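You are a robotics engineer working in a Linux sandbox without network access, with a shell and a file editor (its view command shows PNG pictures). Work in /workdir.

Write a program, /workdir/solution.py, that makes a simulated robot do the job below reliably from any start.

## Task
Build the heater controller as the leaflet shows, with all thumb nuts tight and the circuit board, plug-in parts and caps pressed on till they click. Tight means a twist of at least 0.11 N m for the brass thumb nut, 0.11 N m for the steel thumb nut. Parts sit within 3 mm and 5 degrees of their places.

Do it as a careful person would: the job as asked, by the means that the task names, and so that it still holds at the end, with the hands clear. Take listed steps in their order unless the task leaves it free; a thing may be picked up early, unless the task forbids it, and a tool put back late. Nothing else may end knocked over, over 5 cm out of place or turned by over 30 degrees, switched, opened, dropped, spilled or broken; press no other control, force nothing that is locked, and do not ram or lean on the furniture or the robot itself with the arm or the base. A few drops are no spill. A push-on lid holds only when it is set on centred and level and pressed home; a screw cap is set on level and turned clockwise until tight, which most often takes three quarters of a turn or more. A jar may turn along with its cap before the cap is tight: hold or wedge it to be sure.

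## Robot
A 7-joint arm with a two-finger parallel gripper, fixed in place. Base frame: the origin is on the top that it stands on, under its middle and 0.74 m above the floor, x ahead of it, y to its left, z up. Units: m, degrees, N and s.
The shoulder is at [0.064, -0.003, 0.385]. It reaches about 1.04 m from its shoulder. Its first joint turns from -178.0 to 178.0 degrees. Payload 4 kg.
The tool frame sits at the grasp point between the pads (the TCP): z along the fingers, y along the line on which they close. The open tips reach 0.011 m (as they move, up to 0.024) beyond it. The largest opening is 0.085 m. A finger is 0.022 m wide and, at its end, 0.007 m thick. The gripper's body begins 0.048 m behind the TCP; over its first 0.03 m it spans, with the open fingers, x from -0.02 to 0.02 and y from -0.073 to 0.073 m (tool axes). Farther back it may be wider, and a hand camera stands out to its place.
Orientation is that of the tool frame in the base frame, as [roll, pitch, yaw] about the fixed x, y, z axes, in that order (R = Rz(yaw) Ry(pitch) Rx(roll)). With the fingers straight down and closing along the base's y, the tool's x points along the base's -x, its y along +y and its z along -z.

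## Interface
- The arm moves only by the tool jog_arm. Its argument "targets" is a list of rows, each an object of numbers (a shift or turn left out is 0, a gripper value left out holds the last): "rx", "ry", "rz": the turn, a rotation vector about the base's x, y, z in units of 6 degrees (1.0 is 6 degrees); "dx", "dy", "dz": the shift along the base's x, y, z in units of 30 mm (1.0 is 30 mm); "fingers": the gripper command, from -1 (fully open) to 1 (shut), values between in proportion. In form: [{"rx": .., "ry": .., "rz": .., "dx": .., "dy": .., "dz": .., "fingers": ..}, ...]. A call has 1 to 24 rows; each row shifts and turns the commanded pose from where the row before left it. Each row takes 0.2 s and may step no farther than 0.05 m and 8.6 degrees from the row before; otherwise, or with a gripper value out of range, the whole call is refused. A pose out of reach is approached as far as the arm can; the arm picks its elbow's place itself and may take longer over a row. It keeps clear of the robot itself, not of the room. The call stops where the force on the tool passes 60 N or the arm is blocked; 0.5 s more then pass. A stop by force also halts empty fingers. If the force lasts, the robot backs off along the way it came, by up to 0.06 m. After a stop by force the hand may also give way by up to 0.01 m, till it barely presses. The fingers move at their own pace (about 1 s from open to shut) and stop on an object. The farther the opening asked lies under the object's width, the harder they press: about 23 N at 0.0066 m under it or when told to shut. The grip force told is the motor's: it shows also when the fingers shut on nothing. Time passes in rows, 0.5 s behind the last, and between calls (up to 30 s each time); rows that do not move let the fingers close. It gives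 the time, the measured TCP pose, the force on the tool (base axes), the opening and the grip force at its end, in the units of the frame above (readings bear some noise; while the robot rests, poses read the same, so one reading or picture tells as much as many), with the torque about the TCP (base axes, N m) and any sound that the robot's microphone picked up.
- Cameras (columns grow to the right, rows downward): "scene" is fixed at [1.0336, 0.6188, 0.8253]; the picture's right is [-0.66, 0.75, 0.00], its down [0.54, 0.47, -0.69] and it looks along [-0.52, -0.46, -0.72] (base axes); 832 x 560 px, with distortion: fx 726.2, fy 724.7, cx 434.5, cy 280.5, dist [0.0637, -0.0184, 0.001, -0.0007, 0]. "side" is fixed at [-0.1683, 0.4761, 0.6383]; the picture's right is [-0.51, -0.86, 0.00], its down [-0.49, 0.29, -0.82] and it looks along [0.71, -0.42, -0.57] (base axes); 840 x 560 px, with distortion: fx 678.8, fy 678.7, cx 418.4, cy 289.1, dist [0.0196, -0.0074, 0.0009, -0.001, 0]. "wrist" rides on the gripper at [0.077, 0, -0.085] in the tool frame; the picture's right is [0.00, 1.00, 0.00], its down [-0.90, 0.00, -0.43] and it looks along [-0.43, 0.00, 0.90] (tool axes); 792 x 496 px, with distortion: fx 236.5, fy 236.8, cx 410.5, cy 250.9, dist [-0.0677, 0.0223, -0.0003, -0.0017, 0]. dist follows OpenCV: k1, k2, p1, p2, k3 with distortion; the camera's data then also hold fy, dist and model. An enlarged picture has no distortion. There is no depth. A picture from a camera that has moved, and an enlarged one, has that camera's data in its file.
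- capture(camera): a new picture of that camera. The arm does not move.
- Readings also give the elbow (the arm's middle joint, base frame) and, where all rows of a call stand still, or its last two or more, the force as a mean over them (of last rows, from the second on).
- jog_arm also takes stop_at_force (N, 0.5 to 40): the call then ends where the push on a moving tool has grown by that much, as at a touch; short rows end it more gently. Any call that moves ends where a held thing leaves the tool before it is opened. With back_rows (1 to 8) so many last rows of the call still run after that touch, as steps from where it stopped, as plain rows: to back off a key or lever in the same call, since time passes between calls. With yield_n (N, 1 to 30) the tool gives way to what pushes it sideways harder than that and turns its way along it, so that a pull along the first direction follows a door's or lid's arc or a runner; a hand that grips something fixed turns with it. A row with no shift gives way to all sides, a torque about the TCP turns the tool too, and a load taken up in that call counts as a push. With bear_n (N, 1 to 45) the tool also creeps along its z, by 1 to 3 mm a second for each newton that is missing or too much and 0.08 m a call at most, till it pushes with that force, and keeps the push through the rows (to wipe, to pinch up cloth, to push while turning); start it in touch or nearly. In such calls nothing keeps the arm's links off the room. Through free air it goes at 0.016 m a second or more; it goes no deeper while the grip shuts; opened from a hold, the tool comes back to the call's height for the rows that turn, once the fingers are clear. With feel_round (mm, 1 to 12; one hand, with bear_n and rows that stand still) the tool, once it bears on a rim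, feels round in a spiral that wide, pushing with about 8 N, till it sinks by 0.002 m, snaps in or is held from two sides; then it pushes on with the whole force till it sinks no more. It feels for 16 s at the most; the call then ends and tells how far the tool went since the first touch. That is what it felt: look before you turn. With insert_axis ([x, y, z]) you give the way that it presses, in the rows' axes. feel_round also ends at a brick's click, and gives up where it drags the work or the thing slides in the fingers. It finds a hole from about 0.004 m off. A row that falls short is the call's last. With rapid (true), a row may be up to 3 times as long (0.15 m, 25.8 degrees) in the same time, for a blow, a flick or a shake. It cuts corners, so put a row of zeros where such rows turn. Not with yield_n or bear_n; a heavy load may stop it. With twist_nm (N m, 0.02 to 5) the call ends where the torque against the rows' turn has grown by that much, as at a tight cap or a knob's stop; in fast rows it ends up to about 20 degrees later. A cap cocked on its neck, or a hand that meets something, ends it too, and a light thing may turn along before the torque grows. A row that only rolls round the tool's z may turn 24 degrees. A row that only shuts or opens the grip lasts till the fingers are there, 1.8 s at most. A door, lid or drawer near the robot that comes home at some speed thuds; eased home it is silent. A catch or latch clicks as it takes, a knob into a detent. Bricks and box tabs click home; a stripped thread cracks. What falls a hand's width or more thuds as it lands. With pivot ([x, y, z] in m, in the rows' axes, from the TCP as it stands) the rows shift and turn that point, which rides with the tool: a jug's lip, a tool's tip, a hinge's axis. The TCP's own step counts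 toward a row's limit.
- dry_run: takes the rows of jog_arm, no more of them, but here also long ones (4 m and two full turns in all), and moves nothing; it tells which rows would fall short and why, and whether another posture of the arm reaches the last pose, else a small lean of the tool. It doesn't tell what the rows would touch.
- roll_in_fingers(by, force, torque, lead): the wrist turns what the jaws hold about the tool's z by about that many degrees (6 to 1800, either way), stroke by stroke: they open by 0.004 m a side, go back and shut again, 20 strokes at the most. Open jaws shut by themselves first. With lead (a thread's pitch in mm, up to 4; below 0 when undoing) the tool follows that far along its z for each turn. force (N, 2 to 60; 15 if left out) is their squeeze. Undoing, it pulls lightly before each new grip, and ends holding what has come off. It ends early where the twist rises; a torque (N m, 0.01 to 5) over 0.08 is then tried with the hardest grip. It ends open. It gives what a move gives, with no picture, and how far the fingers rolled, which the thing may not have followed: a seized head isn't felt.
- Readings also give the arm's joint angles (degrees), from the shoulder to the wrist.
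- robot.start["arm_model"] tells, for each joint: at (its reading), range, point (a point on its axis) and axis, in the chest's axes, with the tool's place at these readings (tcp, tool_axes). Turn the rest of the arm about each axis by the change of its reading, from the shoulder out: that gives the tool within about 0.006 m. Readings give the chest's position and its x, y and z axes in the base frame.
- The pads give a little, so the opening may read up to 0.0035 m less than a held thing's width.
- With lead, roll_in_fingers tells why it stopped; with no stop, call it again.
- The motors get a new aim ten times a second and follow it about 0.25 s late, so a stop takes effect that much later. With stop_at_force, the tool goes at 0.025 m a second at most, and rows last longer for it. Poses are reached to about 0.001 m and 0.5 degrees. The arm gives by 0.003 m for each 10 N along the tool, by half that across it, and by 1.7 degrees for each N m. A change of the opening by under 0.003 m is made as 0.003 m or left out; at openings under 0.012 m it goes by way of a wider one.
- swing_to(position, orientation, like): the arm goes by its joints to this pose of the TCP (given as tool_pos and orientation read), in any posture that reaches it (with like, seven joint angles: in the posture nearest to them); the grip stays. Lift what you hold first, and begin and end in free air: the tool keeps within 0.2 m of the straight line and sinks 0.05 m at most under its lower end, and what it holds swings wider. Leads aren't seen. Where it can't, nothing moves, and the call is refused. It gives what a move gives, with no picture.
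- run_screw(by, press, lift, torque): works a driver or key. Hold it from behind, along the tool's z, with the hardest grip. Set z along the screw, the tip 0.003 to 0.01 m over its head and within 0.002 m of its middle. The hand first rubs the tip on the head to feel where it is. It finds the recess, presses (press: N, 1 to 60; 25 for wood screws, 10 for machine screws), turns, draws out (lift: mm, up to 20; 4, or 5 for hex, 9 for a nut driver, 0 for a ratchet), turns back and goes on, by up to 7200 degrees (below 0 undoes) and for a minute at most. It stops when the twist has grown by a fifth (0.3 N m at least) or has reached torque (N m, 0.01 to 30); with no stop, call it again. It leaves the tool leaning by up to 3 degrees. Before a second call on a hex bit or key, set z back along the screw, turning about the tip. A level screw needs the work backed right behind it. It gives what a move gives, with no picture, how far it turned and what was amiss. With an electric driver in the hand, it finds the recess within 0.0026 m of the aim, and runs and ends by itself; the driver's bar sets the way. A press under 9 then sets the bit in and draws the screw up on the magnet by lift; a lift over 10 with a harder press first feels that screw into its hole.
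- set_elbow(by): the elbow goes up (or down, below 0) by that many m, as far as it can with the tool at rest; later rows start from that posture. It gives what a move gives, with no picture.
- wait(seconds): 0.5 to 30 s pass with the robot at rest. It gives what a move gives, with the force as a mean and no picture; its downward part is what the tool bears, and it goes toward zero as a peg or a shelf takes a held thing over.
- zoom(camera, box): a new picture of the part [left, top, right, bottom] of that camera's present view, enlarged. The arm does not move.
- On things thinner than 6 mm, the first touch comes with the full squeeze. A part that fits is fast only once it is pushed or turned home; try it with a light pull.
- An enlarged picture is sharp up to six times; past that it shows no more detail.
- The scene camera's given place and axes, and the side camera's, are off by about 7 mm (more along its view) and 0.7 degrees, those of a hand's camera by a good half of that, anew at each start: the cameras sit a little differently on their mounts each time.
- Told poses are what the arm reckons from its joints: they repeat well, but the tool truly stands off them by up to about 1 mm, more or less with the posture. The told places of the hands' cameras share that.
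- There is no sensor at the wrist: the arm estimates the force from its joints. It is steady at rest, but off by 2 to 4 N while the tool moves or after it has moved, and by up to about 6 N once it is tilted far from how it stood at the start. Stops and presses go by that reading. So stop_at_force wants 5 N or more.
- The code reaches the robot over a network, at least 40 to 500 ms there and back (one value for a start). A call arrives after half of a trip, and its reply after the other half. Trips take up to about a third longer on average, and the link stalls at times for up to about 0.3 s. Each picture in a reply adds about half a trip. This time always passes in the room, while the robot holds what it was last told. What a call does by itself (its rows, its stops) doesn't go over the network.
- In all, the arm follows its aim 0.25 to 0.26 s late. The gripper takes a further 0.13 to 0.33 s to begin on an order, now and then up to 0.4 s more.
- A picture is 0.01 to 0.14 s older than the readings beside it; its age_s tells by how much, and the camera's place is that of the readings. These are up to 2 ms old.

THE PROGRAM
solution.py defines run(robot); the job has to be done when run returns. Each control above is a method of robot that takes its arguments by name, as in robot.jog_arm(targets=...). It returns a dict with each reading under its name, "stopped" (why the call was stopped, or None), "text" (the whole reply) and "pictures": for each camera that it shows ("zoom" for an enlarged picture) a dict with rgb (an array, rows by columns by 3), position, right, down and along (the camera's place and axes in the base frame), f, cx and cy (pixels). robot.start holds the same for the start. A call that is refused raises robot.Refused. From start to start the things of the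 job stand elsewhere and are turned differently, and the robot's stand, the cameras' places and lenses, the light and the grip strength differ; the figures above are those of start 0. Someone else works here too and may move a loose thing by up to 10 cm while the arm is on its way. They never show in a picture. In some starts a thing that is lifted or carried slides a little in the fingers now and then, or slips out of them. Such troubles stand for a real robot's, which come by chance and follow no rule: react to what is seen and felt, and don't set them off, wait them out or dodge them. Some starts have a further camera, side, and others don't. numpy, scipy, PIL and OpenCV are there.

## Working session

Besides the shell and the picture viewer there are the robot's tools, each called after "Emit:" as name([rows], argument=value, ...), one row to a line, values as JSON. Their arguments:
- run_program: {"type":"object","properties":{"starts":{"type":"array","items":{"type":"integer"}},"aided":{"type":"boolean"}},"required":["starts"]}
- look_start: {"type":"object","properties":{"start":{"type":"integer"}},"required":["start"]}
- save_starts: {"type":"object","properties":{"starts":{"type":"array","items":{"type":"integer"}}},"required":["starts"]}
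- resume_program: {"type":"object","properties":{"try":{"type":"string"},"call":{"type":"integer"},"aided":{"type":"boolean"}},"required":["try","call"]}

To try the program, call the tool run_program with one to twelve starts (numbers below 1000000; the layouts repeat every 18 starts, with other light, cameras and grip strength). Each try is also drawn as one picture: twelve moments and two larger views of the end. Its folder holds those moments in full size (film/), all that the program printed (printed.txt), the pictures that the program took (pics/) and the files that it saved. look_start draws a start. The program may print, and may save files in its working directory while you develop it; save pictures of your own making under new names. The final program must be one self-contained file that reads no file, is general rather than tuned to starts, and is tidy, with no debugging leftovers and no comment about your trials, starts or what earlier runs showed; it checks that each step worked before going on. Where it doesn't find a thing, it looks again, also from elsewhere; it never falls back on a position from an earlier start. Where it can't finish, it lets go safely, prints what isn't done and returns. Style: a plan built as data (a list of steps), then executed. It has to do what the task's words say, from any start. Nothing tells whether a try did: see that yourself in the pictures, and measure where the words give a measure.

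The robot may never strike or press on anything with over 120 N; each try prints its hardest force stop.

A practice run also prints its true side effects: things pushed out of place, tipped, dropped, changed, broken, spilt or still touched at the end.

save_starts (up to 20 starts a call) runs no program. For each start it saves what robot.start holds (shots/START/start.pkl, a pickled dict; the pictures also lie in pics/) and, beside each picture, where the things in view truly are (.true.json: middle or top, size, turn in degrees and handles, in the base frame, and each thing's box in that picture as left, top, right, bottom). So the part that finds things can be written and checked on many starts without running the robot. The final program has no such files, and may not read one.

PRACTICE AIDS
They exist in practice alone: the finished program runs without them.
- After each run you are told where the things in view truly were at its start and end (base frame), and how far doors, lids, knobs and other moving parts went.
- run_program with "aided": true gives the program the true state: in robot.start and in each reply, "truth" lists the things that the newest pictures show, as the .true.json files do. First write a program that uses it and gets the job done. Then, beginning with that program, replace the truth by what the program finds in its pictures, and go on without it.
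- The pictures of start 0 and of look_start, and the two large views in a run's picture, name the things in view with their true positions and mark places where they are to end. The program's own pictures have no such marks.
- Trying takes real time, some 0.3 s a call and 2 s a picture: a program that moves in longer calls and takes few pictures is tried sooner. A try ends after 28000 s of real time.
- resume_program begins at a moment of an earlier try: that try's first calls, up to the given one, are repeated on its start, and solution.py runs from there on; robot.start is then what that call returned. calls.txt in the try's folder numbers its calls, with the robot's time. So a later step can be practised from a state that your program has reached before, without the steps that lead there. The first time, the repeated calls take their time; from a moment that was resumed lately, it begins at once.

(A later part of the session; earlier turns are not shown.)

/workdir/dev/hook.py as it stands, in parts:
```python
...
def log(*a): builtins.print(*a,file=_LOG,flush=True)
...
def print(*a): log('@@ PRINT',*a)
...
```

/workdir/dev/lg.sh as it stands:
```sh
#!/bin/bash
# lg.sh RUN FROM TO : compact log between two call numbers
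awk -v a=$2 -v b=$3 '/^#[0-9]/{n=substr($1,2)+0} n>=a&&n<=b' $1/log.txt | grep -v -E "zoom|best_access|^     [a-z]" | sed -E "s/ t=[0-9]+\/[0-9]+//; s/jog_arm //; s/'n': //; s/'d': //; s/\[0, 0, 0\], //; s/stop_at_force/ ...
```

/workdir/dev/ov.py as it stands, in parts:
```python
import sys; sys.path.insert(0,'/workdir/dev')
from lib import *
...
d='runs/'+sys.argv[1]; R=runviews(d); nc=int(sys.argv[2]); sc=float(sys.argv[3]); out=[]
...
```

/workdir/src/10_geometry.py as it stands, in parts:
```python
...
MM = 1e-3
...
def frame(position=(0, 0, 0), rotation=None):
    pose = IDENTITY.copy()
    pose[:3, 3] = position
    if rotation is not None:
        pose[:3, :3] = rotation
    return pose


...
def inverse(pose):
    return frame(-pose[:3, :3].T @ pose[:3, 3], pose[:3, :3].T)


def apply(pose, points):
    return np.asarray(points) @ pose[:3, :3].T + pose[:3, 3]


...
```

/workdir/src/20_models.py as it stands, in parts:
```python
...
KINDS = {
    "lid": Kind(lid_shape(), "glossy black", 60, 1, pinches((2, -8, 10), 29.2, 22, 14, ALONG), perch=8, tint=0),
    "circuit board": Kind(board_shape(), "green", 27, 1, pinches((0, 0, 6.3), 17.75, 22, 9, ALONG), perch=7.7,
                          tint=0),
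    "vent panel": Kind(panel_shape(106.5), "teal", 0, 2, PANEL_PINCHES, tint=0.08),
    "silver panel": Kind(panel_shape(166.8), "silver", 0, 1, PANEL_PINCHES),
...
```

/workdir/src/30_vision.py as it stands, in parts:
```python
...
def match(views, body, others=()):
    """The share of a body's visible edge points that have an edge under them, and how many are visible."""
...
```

View /tmp/o.png

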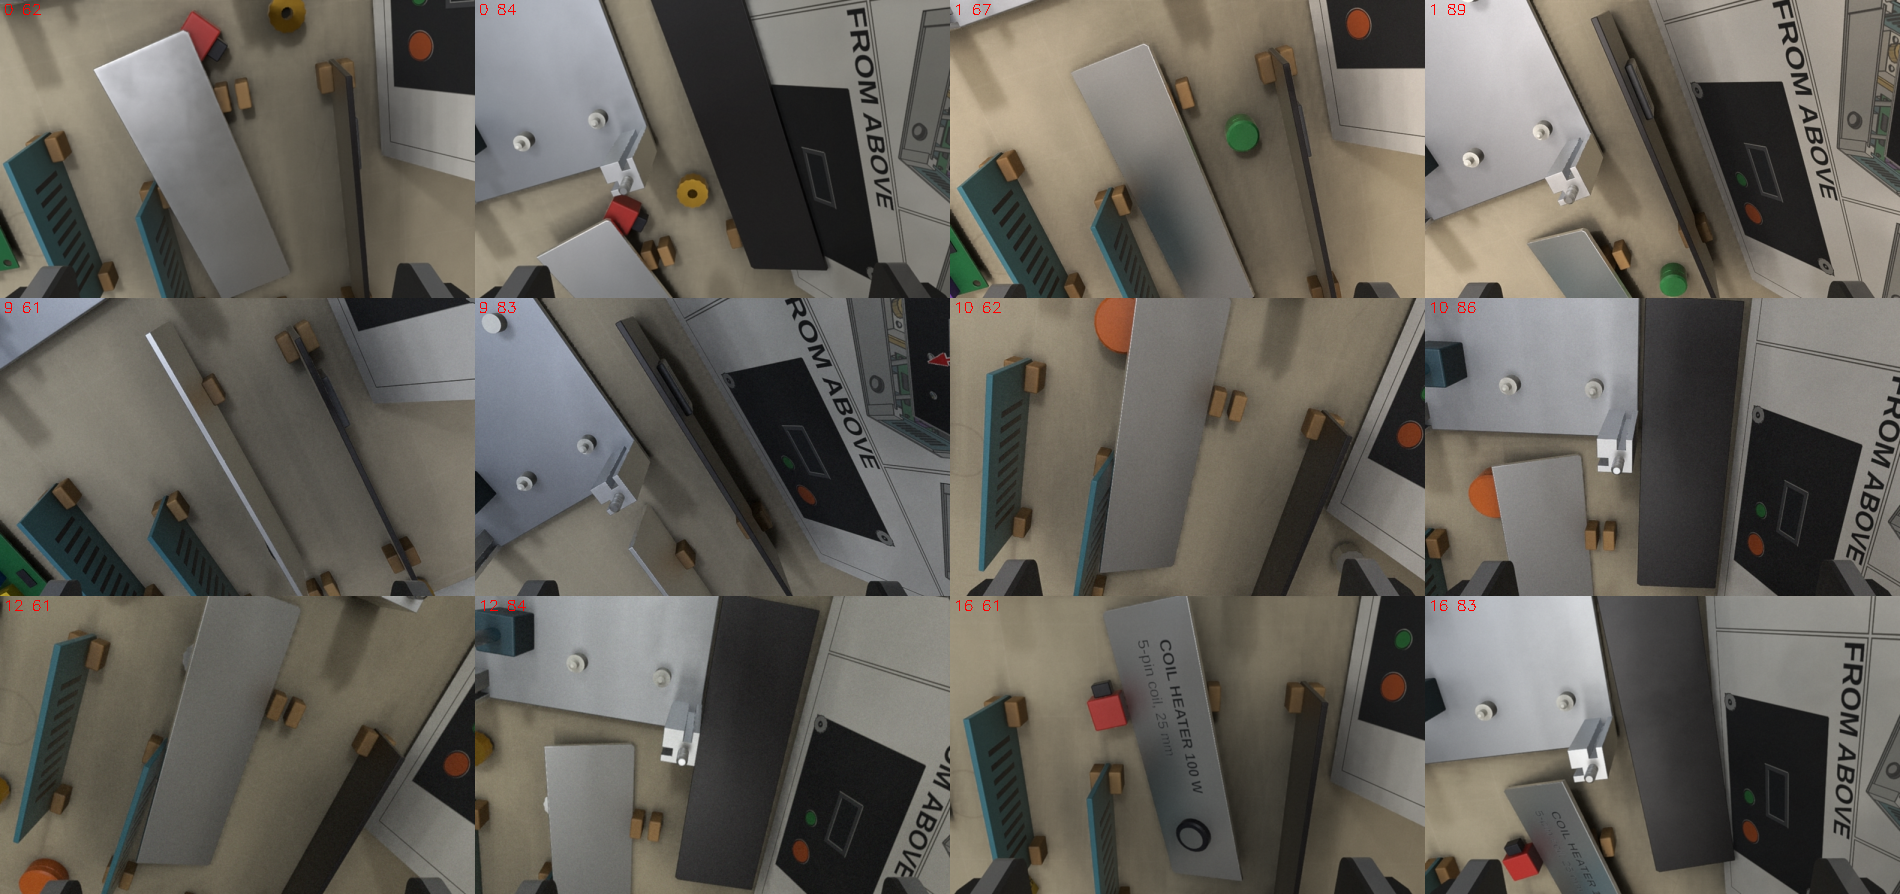

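```bash
cd /workdir; dev/lg.sh runs/017_start13 183 200 150 | grep -v "fit\[" | head -30; echo ....; dev/lg.sh runs/017_start17 888 918 150 | grep -v "fit\[" | head -44; echo ....;  dev/lg.sh runs/017_start14 975 1010 150 | head -50
```

```text
#183 swing_to {err: 0.8} -> [-290.2 3.9 114.1] F=[0.7, 0.0, 0.0] w=85.1
#184 swing_to {err: 0.7} -> [-346.7 -2.1 80.9] F=[2.4, 0.0, -0.1] w=85.1
#185 {2, [0.0, 0.0, -20.0]} -> [-346.2 -2.1 61.3] F=[1.6, -0.3, 1.7] w=85.1
#187 {2, [0.0, 0.0, 20.0]} -> [-346.2 -1.6 81.6] F=[0.8, 0.1, 0.4] w=85.1
#188 swing_to {err: 0.4} -> [-298.5 21.6 108.7] F=[1.0, 0.1, -1.1] w=85.1
#189 swing_to {err: 1.2} -> [-297.0 57.6 126.5] F=[1.4, 1.6, -0.6] w=85.1
#190 swing_to {err: 1.5} -> [-328.6 78.8 117.0] F=[1.1, 0.3, -1.7] w=85.1
#191 {4, [0.0, 0.0, -40.0]} -> [-328.7 78.4 76.1] F=[1.0, 0.9, 0.3] w=85.1
== inspect brass nut 14s True [-367.66 -2.75 -8.25 | -122.92 87.23 46.82] lean 92
== best_grasp brass nut 0s cost inf
== best_grasp brass nut 5s cost inf
== best_grasp brass nut 3s cost 71.8 tilt 120 w 18.0 open 30.0 gcost 8.9 [-20.70 0.00 1.35 | -0.00 -60.00 180.00]
#193 {1, w: 30.0} -> [-328.8 78.2 76.3] F=[0.9, 1.0, 0.5] w=30.1
== take brass nut RAISED NoWay there is no clear way for the arm
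@@ PRINT Trouble: there is no clear way for the arm.
@@ TROUBLE brass nut there is no clear way for the arm
#194 {2, [0.0, 0.0, 30.0]} -> [-328.9 77.6 106.4] F=[-0.7, 0.7, -1.8] w=30.1
#195 {1, w: 85.0} -> [-328.8 77.7 106.0] F=[-0.8, 0.4, -1.9] w=85.1
#196 swing_to {err: 1.1} -> [-297.0 58.6 122.3] F=[0.5, 2.0, -0.2] w=85.1
#197 swing_to {err: 0.6} -> [-298.1 22.2 110.1] F=[0.3, 1.3, 0.7] w=85.1
#198 swing_to {err: 0.4} -> [-343.2 -3.3 87.2] F=[1.7, 0.7, 1.0] w=85.1
#199 {2, [0.0, 0.0, -20.0]} -> [-343.6 -3.4 66.0] F=[0.9, -0.5, 1.8] w=85.1
....
#888 swing_to {err: 0.4} -> [-23.5 -21.1 159.2] F=[1.8, 0.4, -0.8] w=85.1
#889 swing_to {err: 0.5} -> [-217.3 -90.3 87.5] F=[0.4, -2.4, 0.3] w=85.1
#890 {2, [0.0, 0.0, -20.0]} -> [-217.4 -89.9 67.1] F=[-1.0, -1.5, 1.7] w=85.1
#892 {2, [0.0, 0.0, 20.0]} -> [-216.7 -89.6 87.8] F=[1.3, -0.7, -2.8] w=85.1
#893 swing_to {err: 0.6} -> [-164.9 -87.3 154.8] F=[-2.4, -1.1, 0.4] w=85.1
#894 swing_to {err: 0.8} -> [-183.7 -132.2 145.3] F=[-1.4, 0.4, 0.1] w=85.1
#895 swing_to {err: 1.2} -> [-204.8 -157.2 142.1] F=[0.0, -0.8, -0.9] w=85.1
#896 swing_to {err: 0.8} -> [-226.2 -163.0 146.4] F=[1.0, -1.0, -0.7] w=85.1
#897 swing_to {err: 1.3} -> [-259.8 -121.3 85.5] F=[-0.5, -2.1, 0.5] w=85.1
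== inspect steel nut 8s True [-250.90 -132.30 -6.12 | -0.05 0.13 0.24] lean 0
== best_grasp steel nut 1s cost 23.5 tilt 0 w 18.0 open 30.0 gcost 7.5 [0.00 0.00 28.21 | 180.00 0.00 0.00]
#899 {1, w: 30.0} -> [-259.7 -121.6 85.7] F=[-0.1, -2.1, 0.6] w=30.8
== take steel nut RAISED NoWay there is no clear way for the arm
@@ PRINT Trouble: there is no clear way for the arm.
@@ TROUBLE steel nut there is no clear way for the arm
#900 {2, [0.0, 0.0, 30.0]} -> [-260.3 -121.6 116.0] F=[-2.2, 1.0, -2.3] w=30.8
#901 {1, w: 85.0} -> [-260.2 -121.5 115.7] F=[-2.0, 0.9, -2.4] w=85.1
#902 swing_to {err: 0.6} -> [-224.2 -137.0 137.2] F=[-2.4, -1.5, -0.7] w=85.1
#903 swing_to {err: 0.5} -> [-204.8 -118.3 128.7] F=[-2.1, -2.7, -0.4] w=85.1
#904 swing_to {err: 0.7} -> [-216.2 -89.8 87.8] F=[0.7, -0.2, 1.6] w=85.1
#905 {2, [0.0, 0.0, -20.0]} -> [-217.0 -90.0 68.0] F=[-1.7, 0.1, 2.5] w=85.1
#907 {2, [0.0, 0.0, 20.0]} -> [-216.7 -89.8 88.3] F=[0.7, -1.0, -0.3] w=85.1
#908 swing_to {err: 0.1} -> [-165.2 -88.8 154.8] F=[-0.8, -0.3, -0.9] w=85.1
#909 swing_to {err: 0.7} -> [-184.0 -133.0 145.8] F=[1.1, -0.9, 0.0] w=85.1
#910 swing_to {err: 1.5} -> [-204.7 -157.0 142.6] F=[0.4, 1.6, -0.6] w=85.1
#911 swing_to {err: 0.4} -> [-226.5 -162.6 146.3] F=[-0.6, 0.7, -0.3] w=85.1
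#912 swing_to {err: 2.0} -> [-259.1 -122.4 86.2] F=[-2.3, -1.6, -1.3] w=85.1
== inspect steel nut 8s True [-250.99 -132.72 -6.29 | -0.79 -0.17 1.34] lean 1
== best_grasp steel nut 1s cost 23.6 tilt 0 w 18.0 open 30.0 gcost 7.5 [0.00 0.00 28.21 | 180.00 0.00 -15.00]
#914 {1, w: 30.0} -> [-259.0 -122.6 86.3] F=[-2.3, -1.7, -1.4] w=30.1
== take steel nut RAISED NoWay there is no clear way for the arm
@@ PRINT Trouble: there is no clear way for the arm.
@@ TROUBLE steel nut there is no clear way for the arm
#915 {2, [0.0, 0.0, 30.0]} -> [-259.7 -121.7 116.2] F=[-1.4, -0.3, -0.8] w=30.1
#916 {1, w: 85.0} -> [-259.9 -121.9 116.3] F=[-1.4, 0.1, -1.7] w=85.1
#917 swing_to {err: 1.3} -> [-222.7 -137.3 137.9] F=[-1.7, -0.1, -0.1] w=85.1
#918 swing_to {err: 0.2} -> [-204.0 -118.5 129.8] F=[-1.8, -1.6, -0.5] w=85.1
....
   fit[follow_chassis] body 0.62 moved [-0.07 -0.06 0.00 | -0.00 -0.00 0.03] at [-0.64 -0.99 -0.01 | 0.02 -0.02 -0.01]
   fit[sighted] body 0.31 moved [0.23 0.21 0.02 | -0.00 0.00 0.01] at [-0.63 -0.68 0.01 | 0.02 -0.02 -0.00]
== see_held steel nut 1s 0.75 [0.30 0.02 28.12 | 179.92 0.47 -30.00]
#978 {3, [-0.04, 0.06, -19.43]} -> [88.2 58.5 91.6] F=[0.1, 0.0, -0.9] w=17.5
   fit[sighted] body 0.62 moved [1.59 0.73 0.21 | -0.00 -0.00 0.02] at [-0.03 0.65 0.20 | 0.02 -0.02 0.01]
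== see_held steel nut 1s 0.76 [0.21 -0.01 28.23 | 179.91 0.52 -30.00]
#983 {1, [0.91, 0.61, -0.01]} -> [88.6 60.0 92.1] F=[-1.0, -0.9, -1.6] w=17.5
   fit[sighted] body 0.60 moved [1.67 0.86 0.21 | -0.00 -0.00 0.01] at [-0.07 0.80 0.20 | 0.02 -0.02 0.00]
== see_held steel nut 1s 0.78 [0.13 0.02 28.30 | -179.89 0.25 -30.00]
== align steel nut 13s seat [88.91 59.79 53.15 | 0.02 -0.01 -30.00] tool_z_at_seat 81.4
#988 {saf: 7, 4, [0.0, 0.0, -13.83]} -> [89.1 59.5 86.4] F=[-0.7, 0.4, -0.7] w=17.1 stopped in row 4: TOUCH
#989 roll_in_fingers {by: 900, force: 15, torque: 0.14, lead: 0.8} -> [89.6 59.7 84.8] F=[-0.9, 0.8, -0.4] w=27.0  {fingers rolled: 830.0, strokes: 6}
#990 {saf: 8, 2, [-0.47, 0.55, -2.35]} -> [87.9 60.3 82.4] F=[-0.6, 1.2, -1.2] w=27.0
#991 roll_in_fingers {by: 900, force: 15, torque: 0.14, lead: 0.8} -> [89.1 59.7 80.5] F=[0.1, 1.0, -0.5] w=25.5  {fingers rolled: 900.0, strokes: 6} 
#992 {saf: 8, 1, [-0.07, 0.15, 1.95]} -> [89.3 59.7 82.5] F=[0.1, 1.2, -1.2] w=25.5
#993 roll_in_fingers {by: 900, force: 15, torque: 0.14, lead: 0.8} -> [89.0 59.2 81.6] F=[-1.3, -0.2, -2.0] w=25.5 the twist at the wrist rose to the 
#994 {saf: 8, 1, [0.33, 0.45, 0.85]} -> [89.2 59.3 82.6] F=[-1.5, -0.1, -1.5] w=25.5
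#995 roll_in_fingers {by: 900, force: 25, torque: 0.2, lead: 0.8} -> [89.1 59.3 82.4] F=[-1.5, -0.4, -1.4] w=25.5 the twist at the wrist rose to the t
#996 {1, w: 30.0} -> [89.0 59.2 82.3] F=[-1.5, -0.4, -1.4] w=29.6
#997 {4, [-0.54, 0.6, 44.99]} -> [87.4 59.7 127.5] F=[-1.8, 0.0, -1.4] w=29.6
#999 swing_to {err: 2.2} -> [81.1 66.9 143.5] F=[-0.2, 0.6, -1.2] w=29.6
   fit[follow_chassis] body 0.61 moved [0.27 0.20 0.00 | -0.00 -0.00 0.14] at [-0.59 -0.66 -0.01 | 0.02 -0.02 0.13]
   fit[sighted] body 0.46 moved [-0.68 -1.45 0.05 | -0.00 -0.00 -0.05] at [-0.05 -2.16 0.04 | 0.02 -0.02 0.09]
== check steel nut 6s False 0.81 [89.29 61.76 53.10 | 0.65 -0.11 -29.95]
@@ PRINT Trouble: the steel nut does not sit right.
@@ TROUBLE steel nut the steel nut does not sit right
#1003 {2, [0.0, 0.0, 30.0]} -> [81.0 67.4 173.9] F=[-0.8, 0.9, -0.6] w=29.6
#1004 {1, w: 30.0} -> [80.9 67.4 173.4] F=[-0.8, 0.9, -0.6] w=29.6
#1005 swing_to {err: 2.5} -> [88.6 60.7 126.6] F=[-1.5, 0.4, -1.6] w=29.6
   fit[take] body 0.81 moved [-0.61 -1.33 -0.01 | 0.04 -0.04 -0.05] at [89.05 59.92 53.13 | 0.72 -0.09 -29.87]
#1007 {3, [-0.44, -1.25, -23.01]} -> [89.0 59.7 103.5] F=[-0.9, 0.5, -1.0] w=29.6
#1008 {saf: 12, 5, [0.21, 0.12, -22.0]} -> [89.4 59.5 81.2] F=[-1.8, 0.6, 0.5] w=29.6
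#1009 {1, w: 0.0} -> [89.1 59.4 81.1] F=[-2.3, 0.6, 1.1] w=16.7
== take steel nut 5s
#1010 roll_in_fingers {by: 900, force: 15, torque: 0.14, lead: 0.8} -> [89.0 59.7 81.0] F=[-1.1, 1.6, -0.5] w=25.5 the twist at the wrist rose to the 
```

```bash
cd /workdir; for r in "017_start14 520 690" "017_start7 400 560" "016_start11 420 570"; do set -- $r; echo "-- $1"; dev/lg.sh runs/$1 $2 $3 150 | grep -E "^== (inspect|best_grasp|set_down)|@@|STATE" | grep -v "cost inf" | sed 's/ gcost.*//' | head -24; done
```

```text
-- 017_start14
@@ DONE yellow plug [-40.27 -20.01 12.54 | 0.03 0.18 0.27] 93s
#### STATE 525 begin purple plug
== inspect purple plug 6s True [-124.11 144.79 1.01 | 51.07 89.33 160.33] lean 90
== best_grasp purple plug 6s cost 62.1 tilt 45 w 17.9 open 29.9
== set_down purple plug 7s
== inspect purple plug 5s True [-110.08 124.54 -6.06 | -0.11 0.26 -109.68] lean 0
== best_grasp purple plug 1s cost 9.8 tilt 0 w 17.9 open 29.9
== set_down purple plug 7s
== inspect purple plug 5s True [-110.06 125.53 -5.80 | 0.67 0.04 31.28] lean 1
== best_grasp purple plug 3s cost 10.4 tilt 0 w 17.9 open 29.9
== set_down purple plug 5s
== inspect purple plug 5s True [-110.16 125.14 -5.90 | 0.05 -0.23 31.32] lean 0
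== best_grasp purple plug 3s cost 9.7 tilt 0 w 17.9 open 29.9
== set_down purple plug 5s
== inspect purple plug 6s True [-110.26 125.23 -6.18 | 0.50 0.04 31.13] lean 1
== best_grasp purple plug 4s cost 10.2 tilt 0 w 17.9 open 29.9
== set_down purple plug 5s
@@ PRINT Trouble: the purple plug wont come upright.
@@ TROUBLE purple plug the purple plug wont come upright
== inspect purple plug 5s True [-109.68 125.16 -5.75 | -0.24 -0.13 31.17] lean 0
== best_grasp purple plug 2s cost 9.9 tilt 0 w 17.9 open 29.9
@@ DONE purple plug [-61.15 -20.00 12.50 | 0.18 0.16 -0.04] 158s
#### STATE 661 begin silver panel
== inspect silver panel 6s True [-235.13 -43.88 -6.33 | -4.61 0.09 0.07] lean 5
-- 017_start7
@@ DONE red plug [1.93 -19.58 11.73 | -0.31 -0.49 -179.97] 107s
#### STATE 407 begin blue plug
== inspect blue plug 7s True [93.11 192.93 1.13 | 154.82 89.04 167.46] lean 91
== best_grasp blue plug 1s cost 27.5 tilt 90 w 23.9 open 35.9
== set_down blue plug 6s
== inspect blue plug 6s True [-65.25 144.06 0.87 | 26.14 89.78 115.68] lean 90
== best_grasp blue plug 2s cost 63.6 tilt 45 w 17.9 open 29.9
== set_down blue plug 4s
== inspect blue plug 6s True [-65.70 151.03 0.74 | -14.83 89.84 68.81] lean 90
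== best_grasp blue plug 3s cost 63.8 tilt 45 w 17.9 open 29.9
== set_down blue plug 5s
== inspect blue plug 7s True [-64.66 148.95 0.52 | -9.58 89.74 79.60] lean 90
== best_grasp blue plug 3s cost 64.4 tilt 45 w 17.9 open 29.9
== set_down blue plug 8s
== inspect blue plug 5s True [-64.89 155.66 -6.31 | -0.06 0.29 -68.41] lean 0
== best_grasp blue plug 1s cost 9.6 tilt 0 w 17.9 open 29.9
== set_down blue plug 5s
@@ PRINT Trouble: the blue plug wont come upright.
@@ TROUBLE blue plug the blue plug wont come upright
== inspect blue plug 5s True [-64.82 155.92 -5.96 | 0.33 0.05 -148.10] lean 0
== best_grasp blue plug 3s cost 9.9 tilt 0 w 17.9 open 29.9
@@ DONE blue plug [-19.14 -19.80 12.01 | 0.24 -0.59 -179.27] 172s
#### STATE 560 begin yellow plug
-- 016_start11
@@ DONE blue plug [-19.13 -20.24 12.09 | 0.01 -0.13 -0.48] 66s
#### STATE 429 begin yellow plug
== inspect yellow plug 6s True [81.59 203.88 0.76 | 163.83 89.52 18.26] lean 90
== best_grasp yellow plug 2s cost 66.5 tilt 45 w 17.9 open 29.9
== set_down yellow plug 7s
== inspect yellow plug 4s True [210.57 95.95 -6.24 | 0.19 -0.55 -173.27] lean 1
== best_grasp yellow plug 1s cost 9.9 tilt 0 w 17.9 open 29.9
== set_down yellow plug 7s
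== inspect yellow plug 5s True [204.59 95.00 -6.68 | 0.15 0.36 86.88] lean 0
== best_grasp yellow plug 1s cost 9.7 tilt 0 w 17.9 open 29.9
== set_down yellow plug 4s
== inspect yellow plug 4s True [204.37 94.78 -6.48 | -0.14 0.37 86.98] lean 0
== best_grasp yellow plug 1s cost 9.8 tilt 0 w 17.9 open 29.9
== set_down yellow plug 4s
== inspect yellow plug 6s True [204.24 95.14 -6.19 | 0.55 0.26 87.00] lean 1
== best_grasp yellow plug 5s cost 10.2 tilt 0 w 17.9 open 29.9
== set_down yellow plug 4s
@@ PRINT Trouble: the yellow plug wont come upright.
@@ TROUBLE yellow plug the yellow plug wont come upright
== inspect yellow plug 4s True [204.05 94.98 -6.17 | 1.31 0.28 86.52] lean 1
== best_grasp yellow plug 4s cost 11.1 tilt 0 w 17.9 open 29.9
@@ DONE yellow plug [-40.82 -21.07 10.96 | 0.19 -0.33 -179.48] 148s
#### STATE 569 begin purple plug
```

```bash
cd /workdir; dev/lg.sh runs/017_start14 548 645 170 | grep -E "^== (see_held|best_grasp)" | head -16;  dev/lg.sh runs/016_start11 450 545 170 | grep -E "^== (see_held|best_grasp)" | head -14; dev/lg.sh runs/017_start7 425 475 170 | grep -E "^== (see_held|best_grasp)|w: |saf" | head -24; sed -n 95,205p src/10_geometry.py
```

```text
== best_grasp purple plug 1s cost 9.8 tilt 0 w 17.9 open 29.9 gcost 0.0 [0.00 0.00 31.41 | 180.00 0.00 0.00]
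== see_held purple plug 1s 0.82 [0.29 0.02 30.91 | -179.91 -0.09 -0.08]
== see_held purple plug 1s 0.82 [0.27 0.01 30.97 | -179.87 0.15 -0.13]
== best_grasp purple plug 3s cost 10.4 tilt 0 w 17.9 open 29.9 gcost 0.0 [0.00 0.00 31.41 | 180.00 0.00 0.00]
== see_held purple plug 1s 0.82 [-0.10 0.05 31.15 | -179.93 -0.39 -0.04]
== see_held purple plug 1s 0.82 [-0.10 0.07 31.18 | -179.99 -0.30 0.03]
== best_grasp purple plug 3s cost 9.7 tilt 0 w 17.9 open 29.9 gcost 0.0 [0.00 0.00 31.41 | 180.00 0.00 0.00]
== see_held purple plug 1s 0.82 [0.21 0.01 31.00 | -179.93 -0.13 -0.05]
== see_held purple plug 1s 0.82 [0.23 0.02 30.96 | -179.93 -0.07 -0.03]
== best_grasp purple plug 4s cost 10.2 tilt 0 w 17.9 open 29.9 gcost 0.0 [0.00 0.00 31.41 | 180.00 0.00 0.00]
== see_held purple plug 1s 0.82 [0.25 0.09 31.12 | 179.92 -0.03 0.15]
== see_held purple plug 1s 0.82 [0.25 0.12 31.11 | 179.85 0.14 0.25]
== best_grasp purple plug 2s cost 9.9 tilt 0 w 17.9 open 29.9 gcost 0.0 [0.00 0.00 31.41 | 180.00 0.00 0.00]
== see_held purple plug 1s 0.82 [0.35 0.03 31.60 | -179.92 -0.44 -0.07]
== best_grasp yellow plug 1s cost 9.9 tilt 0 w 17.9 open 29.9 gcost 0.0 [0.00 0.00 31.41 | 180.00 0.00 0.00]
== see_held yellow plug 1s 0.82 [0.11 0.00 30.90 | -179.98 -0.01 -0.03]
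== see_held yellow plug 1s 0.80 [0.19 0.02 30.76 | -179.99 0.18 -0.01]
== best_grasp yellow plug 1s cost 9.7 tilt 0 w 17.9 open 29.9 gcost 0.0 [0.00 0.00 31.41 | 180.00 0.00 0.00]
== see_held yellow plug 1s 0.82 [0.17 0.00 31.08 | -179.95 0.35 -0.05]
== see_held yellow plug 1s 0.80 [0.40 0.02 30.84 | -179.97 1.10 -0.04]
== best_grasp yellow plug 1s cost 9.8 tilt 0 w 17.9 open 29.9 gcost 0.0 [0.00 0.00 31.41 | 180.00 0.00 0.00]
== see_held yellow plug 1s 0.82 [-0.82 0.06 31.17 | 179.91 0.15 0.14]
== see_held yellow plug 1s 0.82 [-0.58 0.09 30.92 | 179.83 0.93 0.24]
== best_grasp yellow plug 5s cost 10.2 tilt 0 w 17.9 open 29.9 gcost 0.0 [0.00 0.00 31.41 | 180.00 0.00 0.00]
== see_held yellow plug 1s 0.82 [0.18 0.10 31.05 | 179.87 -0.22 0.19]
== see_held yellow plug 1s 0.80 [0.37 0.11 30.89 | 179.75 0.57 0.36]
== best_grasp yellow plug 4s cost 11.1 tilt 0 w 17.9 open 29.9 gcost 0.0 [0.00 0.00 31.41 | 180.00 0.00 0.00]
== see_held yellow plug 1s 0.82 [0.02 0.10 31.46 | 179.89 0.26 0.18]
#425 {saf: 6, 5, [0.0, 0.0, -8.7]} -> [-65.8 155.6 20.5] F=[-1.4, -0.4, 0.0] w=23.9
#426 {1, w: 35.9} -> [-65.8 155.6 20.4] F=[-1.1, -0.3, -0.6] w=35.9
#428 {1, w: 85.0} -> [-65.5 155.6 65.2] F=[-0.4, -0.8, -0.6] w=85.1
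== best_grasp blue plug 0s cost inf
== best_grasp blue plug 2s cost 63.6 tilt 45 w 17.9 open 29.9 gcost 22.2 [-20.91 -0.00 28.91 | 180.00 45.00 180.00]
#433 {1, w: 29.9} -> [-69.7 160.9 79.7] F=[-0.3, 2.2, -1.8] w=29.6
#439 {saf: 12, 5, [-0.16, -15.48, -15.63]} -> [-64.1 173.1 22.4] F=[-1.5, 0.6, -0.7] w=29.6
#440 {1, w: 0.0} -> [-64.4 173.3 22.3] F=[-1.5, 0.7, -0.7] w=18.1
#441 {saf: 9, 19, [0.0, 0.0, 90.93]} -> [-64.0 173.7 113.8] F=[-0.4, 2.8, -1.6] w=18.1
== see_held blue plug 1s 0.89 [1.83 0.10 43.47 | 179.73 -52.72 -179.90]
== see_held blue plug 1s 0.85 [1.84 0.19 43.34 | 179.66 -51.65 -179.87]
#446 {saf: 6, 5, [0.0, 0.0, -8.7]} -> [-64.8 171.8 33.1] F=[-0.3, 2.3, -2.0] w=18.1
#447 {1, w: 29.9} -> [-64.7 171.8 33.3] F=[-0.3, 2.2, -2.0] w=30.0
#449 {1, w: 85.0} -> [-64.5 199.4 68.8] F=[-0.9, 0.5, 0.2] w=85.1
== best_grasp blue plug 0s cost inf
== best_grasp blue plug 3s cost 63.8 tilt 45 w 17.9 open 29.9 gcost 22.2 [-20.91 -0.00 28.91 | 180.00 45.00 180.00]
#454 {1, w: 29.9} -> [-69.8 161.0 79.4] F=[-1.8, 0.9, 0.0] w=30.0
#460 {saf: 12, 5, [-1.73, -15.37, -15.65]} -> [-62.4 180.7 21.8] F=[-1.4, 1.8, -0.2] w=30.0
#461 {1, w: 0.0} -> [-62.2 180.4 22.0] F=[-1.6, 1.1, -0.7] w=18.1
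#462 {saf: 9, 19, [0.0, 0.0, 91.0]} -> [-62.6 180.6 114.2] F=[-1.2, 1.4, -1.7] w=18.1
== see_held blue plug 1s 0.89 [2.01 0.09 43.38 | 179.68 -52.63 -179.88]
== see_held blue plug 1s 0.88 [2.09 -0.07 43.12 | 179.18 -51.94 -179.83]
#467 {saf: 6, 5, [0.0, 0.0, -8.7]} -> [-64.7 171.4 32.4] F=[-0.6, 0.2, -0.4] w=18.1
#468 {1, w: 29.9} -> [-64.8 171.3 32.3] F=[-0.7, 0.2, -0.4] w=30.0

class Shape:
    """Edges (for seeing) and solids (for hiding and clearance) of a rigid thing, drawn in millimetres."""

    def __init__(self, pitch):
        self.pitch = pitch
        self.edges = np.zeros((0, 13))    # point, direction, the two faces' normals, rounding
        self.solids = np.zeros((0, 7))    # centre, half sizes, 1 for an upright cylinder

    def _add(self, points, direction, normal, other, rounding=0.0):
        columns = [np.broadcast_to(c, points.shape) for c in (points * MM, direction, normal, other)]
        self.edges = np.vstack([self.edges, np.hstack(columns + [np.full((len(points), 1), rounding * MM)])])

    def line(self, a, b, normal, other=None, rounding=0.0):
        a, b = np.array(a, float), np.array(b, float)
        count = max(2, round(np.linalg.norm(b - a) / self.pitch))
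        along = (np.arange(count)[:, None] + 1.0) / (count + 1)
        self._add(a + along * (b - a), unit(b - a), normal, normal if other is None else other, rounding)
        return self

    def ring(self, x, y, z, diameter, facing=1, rim=False):
        count = max(12, round(np.pi * diameter / self.pitch))
        angle = np.arange(count) * 2 * np.pi / count
        out = np.column_stack([np.cos(angle), np.sin(angle), 0 * angle])
        self._add(out * diameter / 2 + (x, y, z), np.cross(UP, out), facing * UP, out if rim else facing * UP)
        return self

    def patch(self, x, y, z, length, width):
        corners = [(x + i * length / 2, y + j * width / 2, z) for i, j in ((-1, -1), (1, -1), (1, 1), (-1, 1))]
        for a, b in zip(corners, corners[1:] + corners[:1]):
            self.line(a, b, UP)
        return self

    def solid(self, x, y, low, high, length, width, cylinder=False):
        row = np.array([x, y, (low + high) / 2, length / 2, width / 2, (high - low) / 2]) * MM
        self.solids = np.vstack([self.solids, np.r_[row, cylinder]])
        return self

    def box(self, x, y, low, high, length, width, rounding=0.0, foot=True):
        centre = np.array([x, y, (low + high) / 2])
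        half = np.array([length, width, high - low]) / 2 - rounding
        for axis, i, j in itertools.product(range(3), (-1, 1), (-1, 1)):
            along, normal, other = np.roll(np.eye(3), -axis, axis=0) * [[1], [i], [j]]
            if foot or min(normal[2], other[2]) >= 0:
                middle = centre + half * (normal + other)
                self.line(middle - half * along, middle + half * along, normal, other, rounding)
        return self.solid(x, y, low, high, length, width)

    def cylinder(self, x, y, low, high, diameter, chamfer=0.0, foot=False):
        self.ring(x, y, high, diameter - 2 * chamfer, rim=True)
        if foot:
            self.ring(x, y, low, diameter - 2 * chamfer, facing=-1, rim=True)
        for i, j in itertools.product((-1, 1), (-1, 1)):
            self.line((x, y, low + chamfer), (x, y, high - chamfer), (i, 0, 0), (0, j, 0), diameter / 2)
        return self.solid(x, y, low, high, diameter, diameter, cylinder=True)

    def joined(self, other):
        both = Shape(self.pitch)
        both.edges, both.solids = np.vstack([self.edges, other.edges]), np.vstack([self.solids, other.solids])
        return both

    def outline(self, eye):
        """Edge points, their directions and whether they face an eye at this place."""
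        point, direction, normal, other = np.split(self.edges[:, :12], 4, axis=1)
        rounding = self.edges[:, 12]
        sight = unit(eye - point)
        a, b = np.sum(normal * sight, 1), np.sum(other * sight, 1)
        bulge = unit(normal * np.abs(b)[:, None] + other * np.abs(a)[:, None])
        facing = np.where(rounding > 0, a * b < 0, np.maximum(a, b) > 0.08)
        return point + rounding[:, None] * bulge, direction, facing

    def hides(self, points, eye, grown):
        """Whether the solids, grown by that much, stand between each point and the eye."""
        half = np.maximum(self.solids[:, 3:6] + grown, 1e-5).T[:, :, None]
        origin = points.T[:, None] - self.solids.T[:3, :, None]
        ray = (eye - points).T[:, None] + 1e-12
        middle, reach = -origin / ray, half / np.abs(ray)
        near, far = np.maximum((middle - reach).max(0), 0), np.minimum((middle + reach).min(0), 1)
        closest = -np.sum(origin[:2] * ray[:2], 0) / np.sum(ray[:2] ** 2, 0)
        x, y = origin[:2] + np.minimum(np.maximum(closest, near), far) * ray[:2]
        return ((near < far) & ((self.solids[:, 6:] == 0) | (x * x + y * y < half[0] ** 2))).any(0)

    def distance(self, points):
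        """Each point's distance from the nearest solid; below zero inside."""
        gap = np.abs(points[:, None] - self.solids[:, :3]) - self.solids[:, 3:6]
        round_ = self.solids[:, 6] > 0
        radial = np.linalg.norm(points[:, None, :2] - self.solids[round_, :2], axis=2)
        gap[:, round_, 0], gap[:, round_, 1] = radial - self.solids[round_, 3], -1.0
        return (np.linalg.norm(np.maximum(gap, 0), axis=2) + np.minimum(gap.max(2), 0)).min(1)

    def lowest(self, up):
        """How far the solids reach along this direction, at the least."""
        flat = np.where(self.solids[:, 6] > 0, self.solids[:, 3] * np.hypot(*up[:2]), self.solids[:, 3:5] @ np.abs(up[:2]))
        return np.min(self.solids[:, :3] @ up - flat - self.solids[:, 5] * abs(up[2]))

    @cached_property
    def corners(self):
        signs = np.array(list(itertools.product((-1, 1), repeat=3)))
        return (self.solids[:, None, :3] + signs * self.solids[:, None, 3:6]).reshape(-1, 3)

    @cached_property
    def middle(self):
        return (self.corners.min(0) + self.corners.max(0)) / 2

    @cached_property
    def half(self):
        return self.corners.max(0) - self.middle

    @cached_property
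    def radius(self):
        return float(np.linalg.norm(self.half))
```

```bash
cd /workdir; cat > /tmp/st.py <<'E'
import sys; sys.path.insert(0,'/workdir/dev')
from lib import *
import re
def P(s):
    a=[float(x) for x in s.replace('|',' ').split()]; return frame(np.array(a[:3])*MM,Rotation.from_euler('xyz',a[3:],degrees=True).as_matrix())
for f in sorted(glob.glob('runs/%s_start*/log.txt'%sys.argv[1])):
    g=None
    for l in open(f):
        if l[0]=='#' and l[1].isdigit(): n=l.split()[0]
        m=re.match(r'== best_grasp (.*?) \d+s cost [\d.]+ tilt (\d+) w ([\d.]+).* gcost ([\d.]+) \[(.*?)\]',l)
        if m: g=m
        m=re.match(r'== see_held (.*?) \d+s ([\d.]+) \[(.*?)\]',l)
        if m and g:
            K=KINDS[m.group(1)]; a,b=inverse(P(g.group(5))),P(m.group(3)); d=(apply(b,K.shape.middle)-apply(a,K.shape.middle))/MM; ang=np.degrees(np.arccos(np.clip(a[:3,2]@b[:3,2],-1,1)))
            if np.linalg.norm(d)>2.5 or ang>4: print(f[5:-8],n,m.group(1),'tilt',g.group(2),'w',g.group(3),'gc',g.group(4),'score',m.group(2),d.round(1),round(ang))
            g=None
E
python3 /tmp/st.py '01[67]'; python3 dev/ov.py 017_start7 3 0.6 435 442 444
```

```text
016_start0 #309 red plug tilt 55 w 17.9 gc 18.3 score 0.87 [-5.5 -0.   7.7] 8
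016_start11 #444 yellow plug tilt 45 w 17.9 gc 22.2 score 0.87 [-3.5  0.3  7. ] 7
016_start2 #1120 steel nut tilt 5 w 18.0 gc 7.7 score 0.81 [-1.4 -0.   2.2] 0
016_start3 #360 blue plug tilt 35 w 17.9 gc 20.6 score 0.88 [-6.4  0.3 11.1] 10
016_start3 #481 yellow plug tilt 45 w 13.9 gc 17.3 score 0.81 [-5.7  0.1  9.7] 1
016_start4 #129 brass nut tilt 50 w 18.0 gc 25.1 score 0.81 [-3.1  0.1  2.9] 1
016_start4 #243 brass nut tilt 45 w 18.0 gc 17.2 score 0.80 [-0.7  0.   2.5] 0
016_start4 #657 purple plug tilt 45 w 17.9 gc 22.2 score 0.81 [-0.7  0.   0.3] 4
016_start5 #127 brass nut tilt 30 w 18.0 gc 15.4 score 0.86 [-1.5  0.   2.7] 1
016_start5 #582 purple plug tilt 0 w 17.9 gc 0.0 score 0.81 [ 2.2  0.  -1.2] 7
016_start6 #210 brass nut tilt 35 w 18.0 gc 23.1 score 0.80 [-2.9 -0.   3.5] 1
016_start6 #473 yellow plug tilt 45 w 17.9 gc 22.2 score 0.86 [-4.  0.  7.] 5
016_start6 #552 purple plug tilt 45 w 17.9 gc 22.2 score 0.86 [-4.2 -0.1  6.9] 6
017_start1 #306 red plug tilt 40 w 17.9 gc 21.9 score 0.87 [-5.3 -0.1  9.3] 8
017_start10 #174 brass nut tilt 40 w 18.0 gc 11.9 score 0.79 [-3.  -0.   4.1] 1
017_start10 #193 brass nut tilt 0 w 18.0 gc 7.5 score 0.81 [-1.9 -0.   2.3] 1
017_start10 #443 yellow plug tilt 55 w 17.9 gc 19.9 score 0.86 [-4.5  0.1  6.7] 7
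017_start12 #341 blue plug tilt 35 w 17.9 gc 20.6 score 0.89 [-2.3  0.3  3.7] 4
017_start12 #434 yellow plug tilt 45 w 17.9 gc 22.2 score 0.88 [-3.8  0.1  7.3] 5
017_start14 #930 steel nut tilt 85 w 18.0 gc 10.4 score 0.82 [-1.9  0.   2.1] 2
017_start14 #952 steel nut tilt 30 w 18.0 gc 21.7 score 0.78 [-1.8 -0.   2.2] 1
017_start16 #309 red plug tilt 45 w 17.9 gc 22.2 score 0.79 [-3.7  0.1  5.4] 10
017_start16 #558 purple plug tilt 45 w 17.9 gc 22.2 score 0.89 [-4.9  0.1  8. ] 8
017_start16 #898 steel nut tilt 25 w 18.0 gc 16.3 score 0.81 [-1.7  0.   2.1] 1
017_start17 #393 blue plug tilt 40 w 17.9 gc 21.9 score 0.88 [-5.8 -0.   8.9] 8
017_start7 #160 brass nut tilt 10 w 18.0 gc 24.4 score 0.83 [-2.3 -0.   2.6] 1
017_start7 #442 blue plug tilt 45 w 17.9 gc 22.2 score 0.89 [-4.9  0.1  9.5] 8
017_start7 #463 blue plug tilt 45 w 17.9 gc 22.2 score 0.89 [-4.7  0.1  9.3] 8
017_start7 #657 purple plug tilt 10 w 17.9 gc 16.7 score 0.81 [-2.4 -0.   2.3] 1
017_start7 #889 vent panel tilt 15 w 2.9 gc 1.6 score 0.58 [-2.  -0.1  2.2] 0
017_start7 #976 steel nut tilt 20 w 18.0 gc 14.4 score 0.72 [-2.3  0.   3. ] 2
017_start9 #231 brass nut tilt 95 w 18.0 gc 0.2 score 0.63 [-2.8  0.   3.2] 2
017_start9 #525 yellow plug tilt 40 w 17.9 gc 26.5 score 0.90 [-6.7  0.1 11.3] 7
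```

View /tmp/o.png

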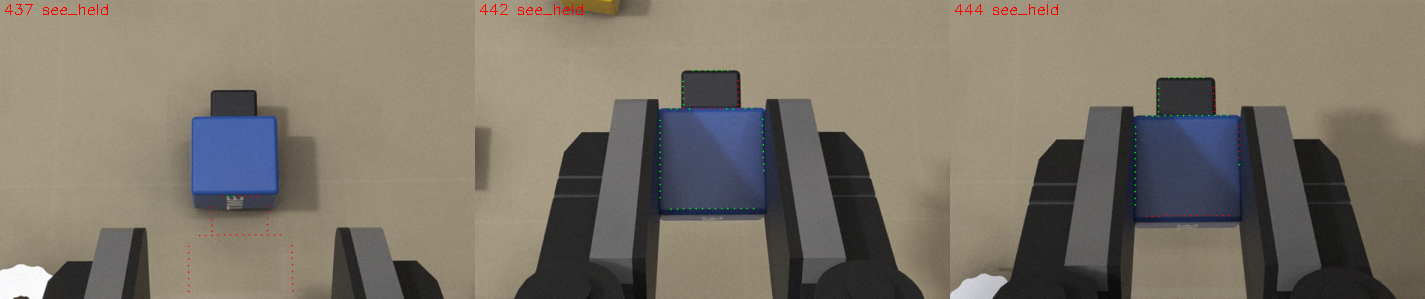

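```bash
cd /workdir; ls; ls runs/001*/pics | head -40
```

```text
__pycache__
build.sh
dev
pics
runs
shots
solution.py
src
start0ls: cannot access 'runs/001*/pics': No such file or directory
```

```bash
cd /workdir; ls pics | head; ls runs | tr '\n' ' ' | cut -c1-600; for d in runs/002* runs/003*; do echo $d $(ls $d/pics | wc -l); done
```

```text
002_start0 003_start0 004_start0 005_start0 006_start0 007_start1 007_start10 007_start11 007_start13 007_start14 007_start15 007_start2 007_start3 007_start4 007_start7 007_start8 007_start9 008_start0 008_start4 009_start0 010_start0 011_start0 011_start11 011_start4 012_start0 012_start1 013_start0 013_start1 013_start11 013_start2 013_start3 013_start4 013_start5 013_start6 014_start6 015_start1 015_start14 016_start0 016_start11 016_start15 016_start2 016_start3 016_start4 016_start5 016_start6 017_start1 017_start10 017_start12 017_start13 017_start14 017_start16 017_start17 017_start7 0
runs/002_start0 34
runs/003_start0 16
```

```bash
cd /workdir; python3 - <<'E'
import glob,cv2,numpy as np
fs=sorted(glob.glob('runs/002_start0/pics/*.png')); L=[]
for f in fs:
    im=cv2.resize(cv2.imread(f),(200,130),interpolation=cv2.INTER_AREA); cv2.putText(im,f.split('/')[-1][:3],(3,14),0,0.5,(0,0,255),1); L.append(im)
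while len(L)%6: L.append(L[0]*0)
cv2.imwrite('/tmp/o.png',np.vstack([np.hstack(L[i:i+6]) for i in range(0,len(L),6)]))
E
```

```text
(no output)
```

View /tmp/o.png

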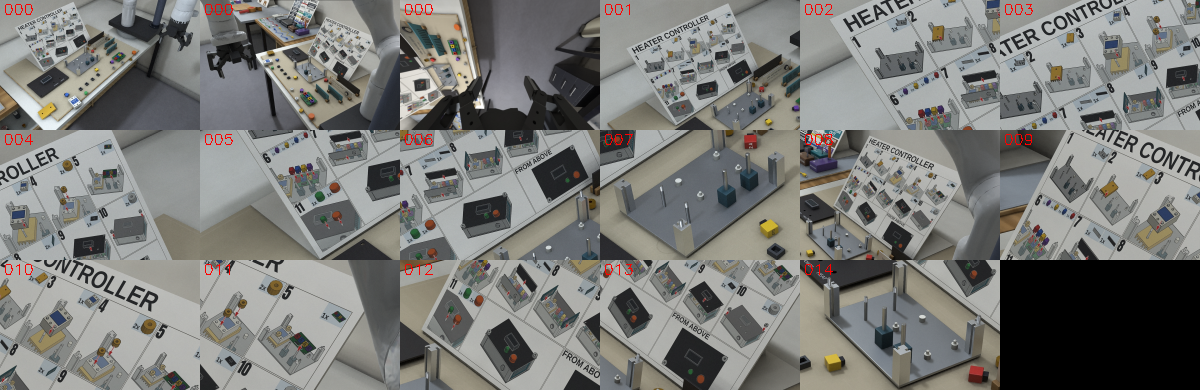

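```bash
cd /workdir; python3 - <<'E'
import glob,cv2,numpy as np
a=cv2.imread(glob.glob('runs/002_start0/pics/010*.png')[0]); b=cv2.imread(glob.glob('runs/002_start0/pics/012*.png')[0])
cv2.imwrite('/tmp/o.png',np.hstack([cv2.resize(a[130:450,100:500],(700,560),interpolation=cv2.INTER_CUBIC),b]))
E
```

```text
Traceback (most recent call last):
  File "<stdin>", line 3, in <module>
ValueError: all the input array dimensions except for the concatenation axis must match exactly, but along dimension 0, the array at index 0 has size 560 and the array at index 1 has size 564
```

View /tmp/o.png

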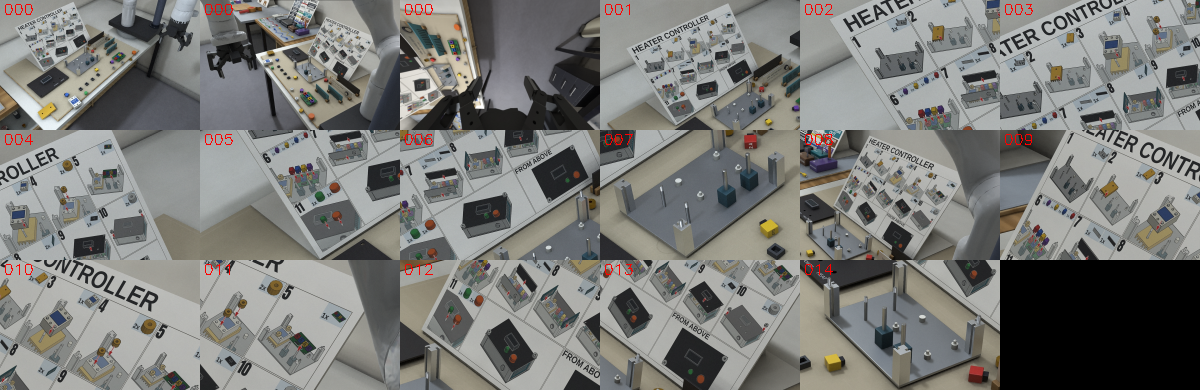

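```bash
cd /workdir; python3 - <<'E'
import glob,cv2,numpy as np
a=cv2.imread(glob.glob('runs/002_start0/pics/010*.png')[0]); b=cv2.imread(glob.glob('runs/002_start0/pics/012*.png')[0])
cv2.imwrite('/tmp/o.png',np.hstack([cv2.resize(a[130:450,100:500],(700,560),interpolation=cv2.INTER_CUBIC),b[:560]]))
E
```

```text
(no output)
```

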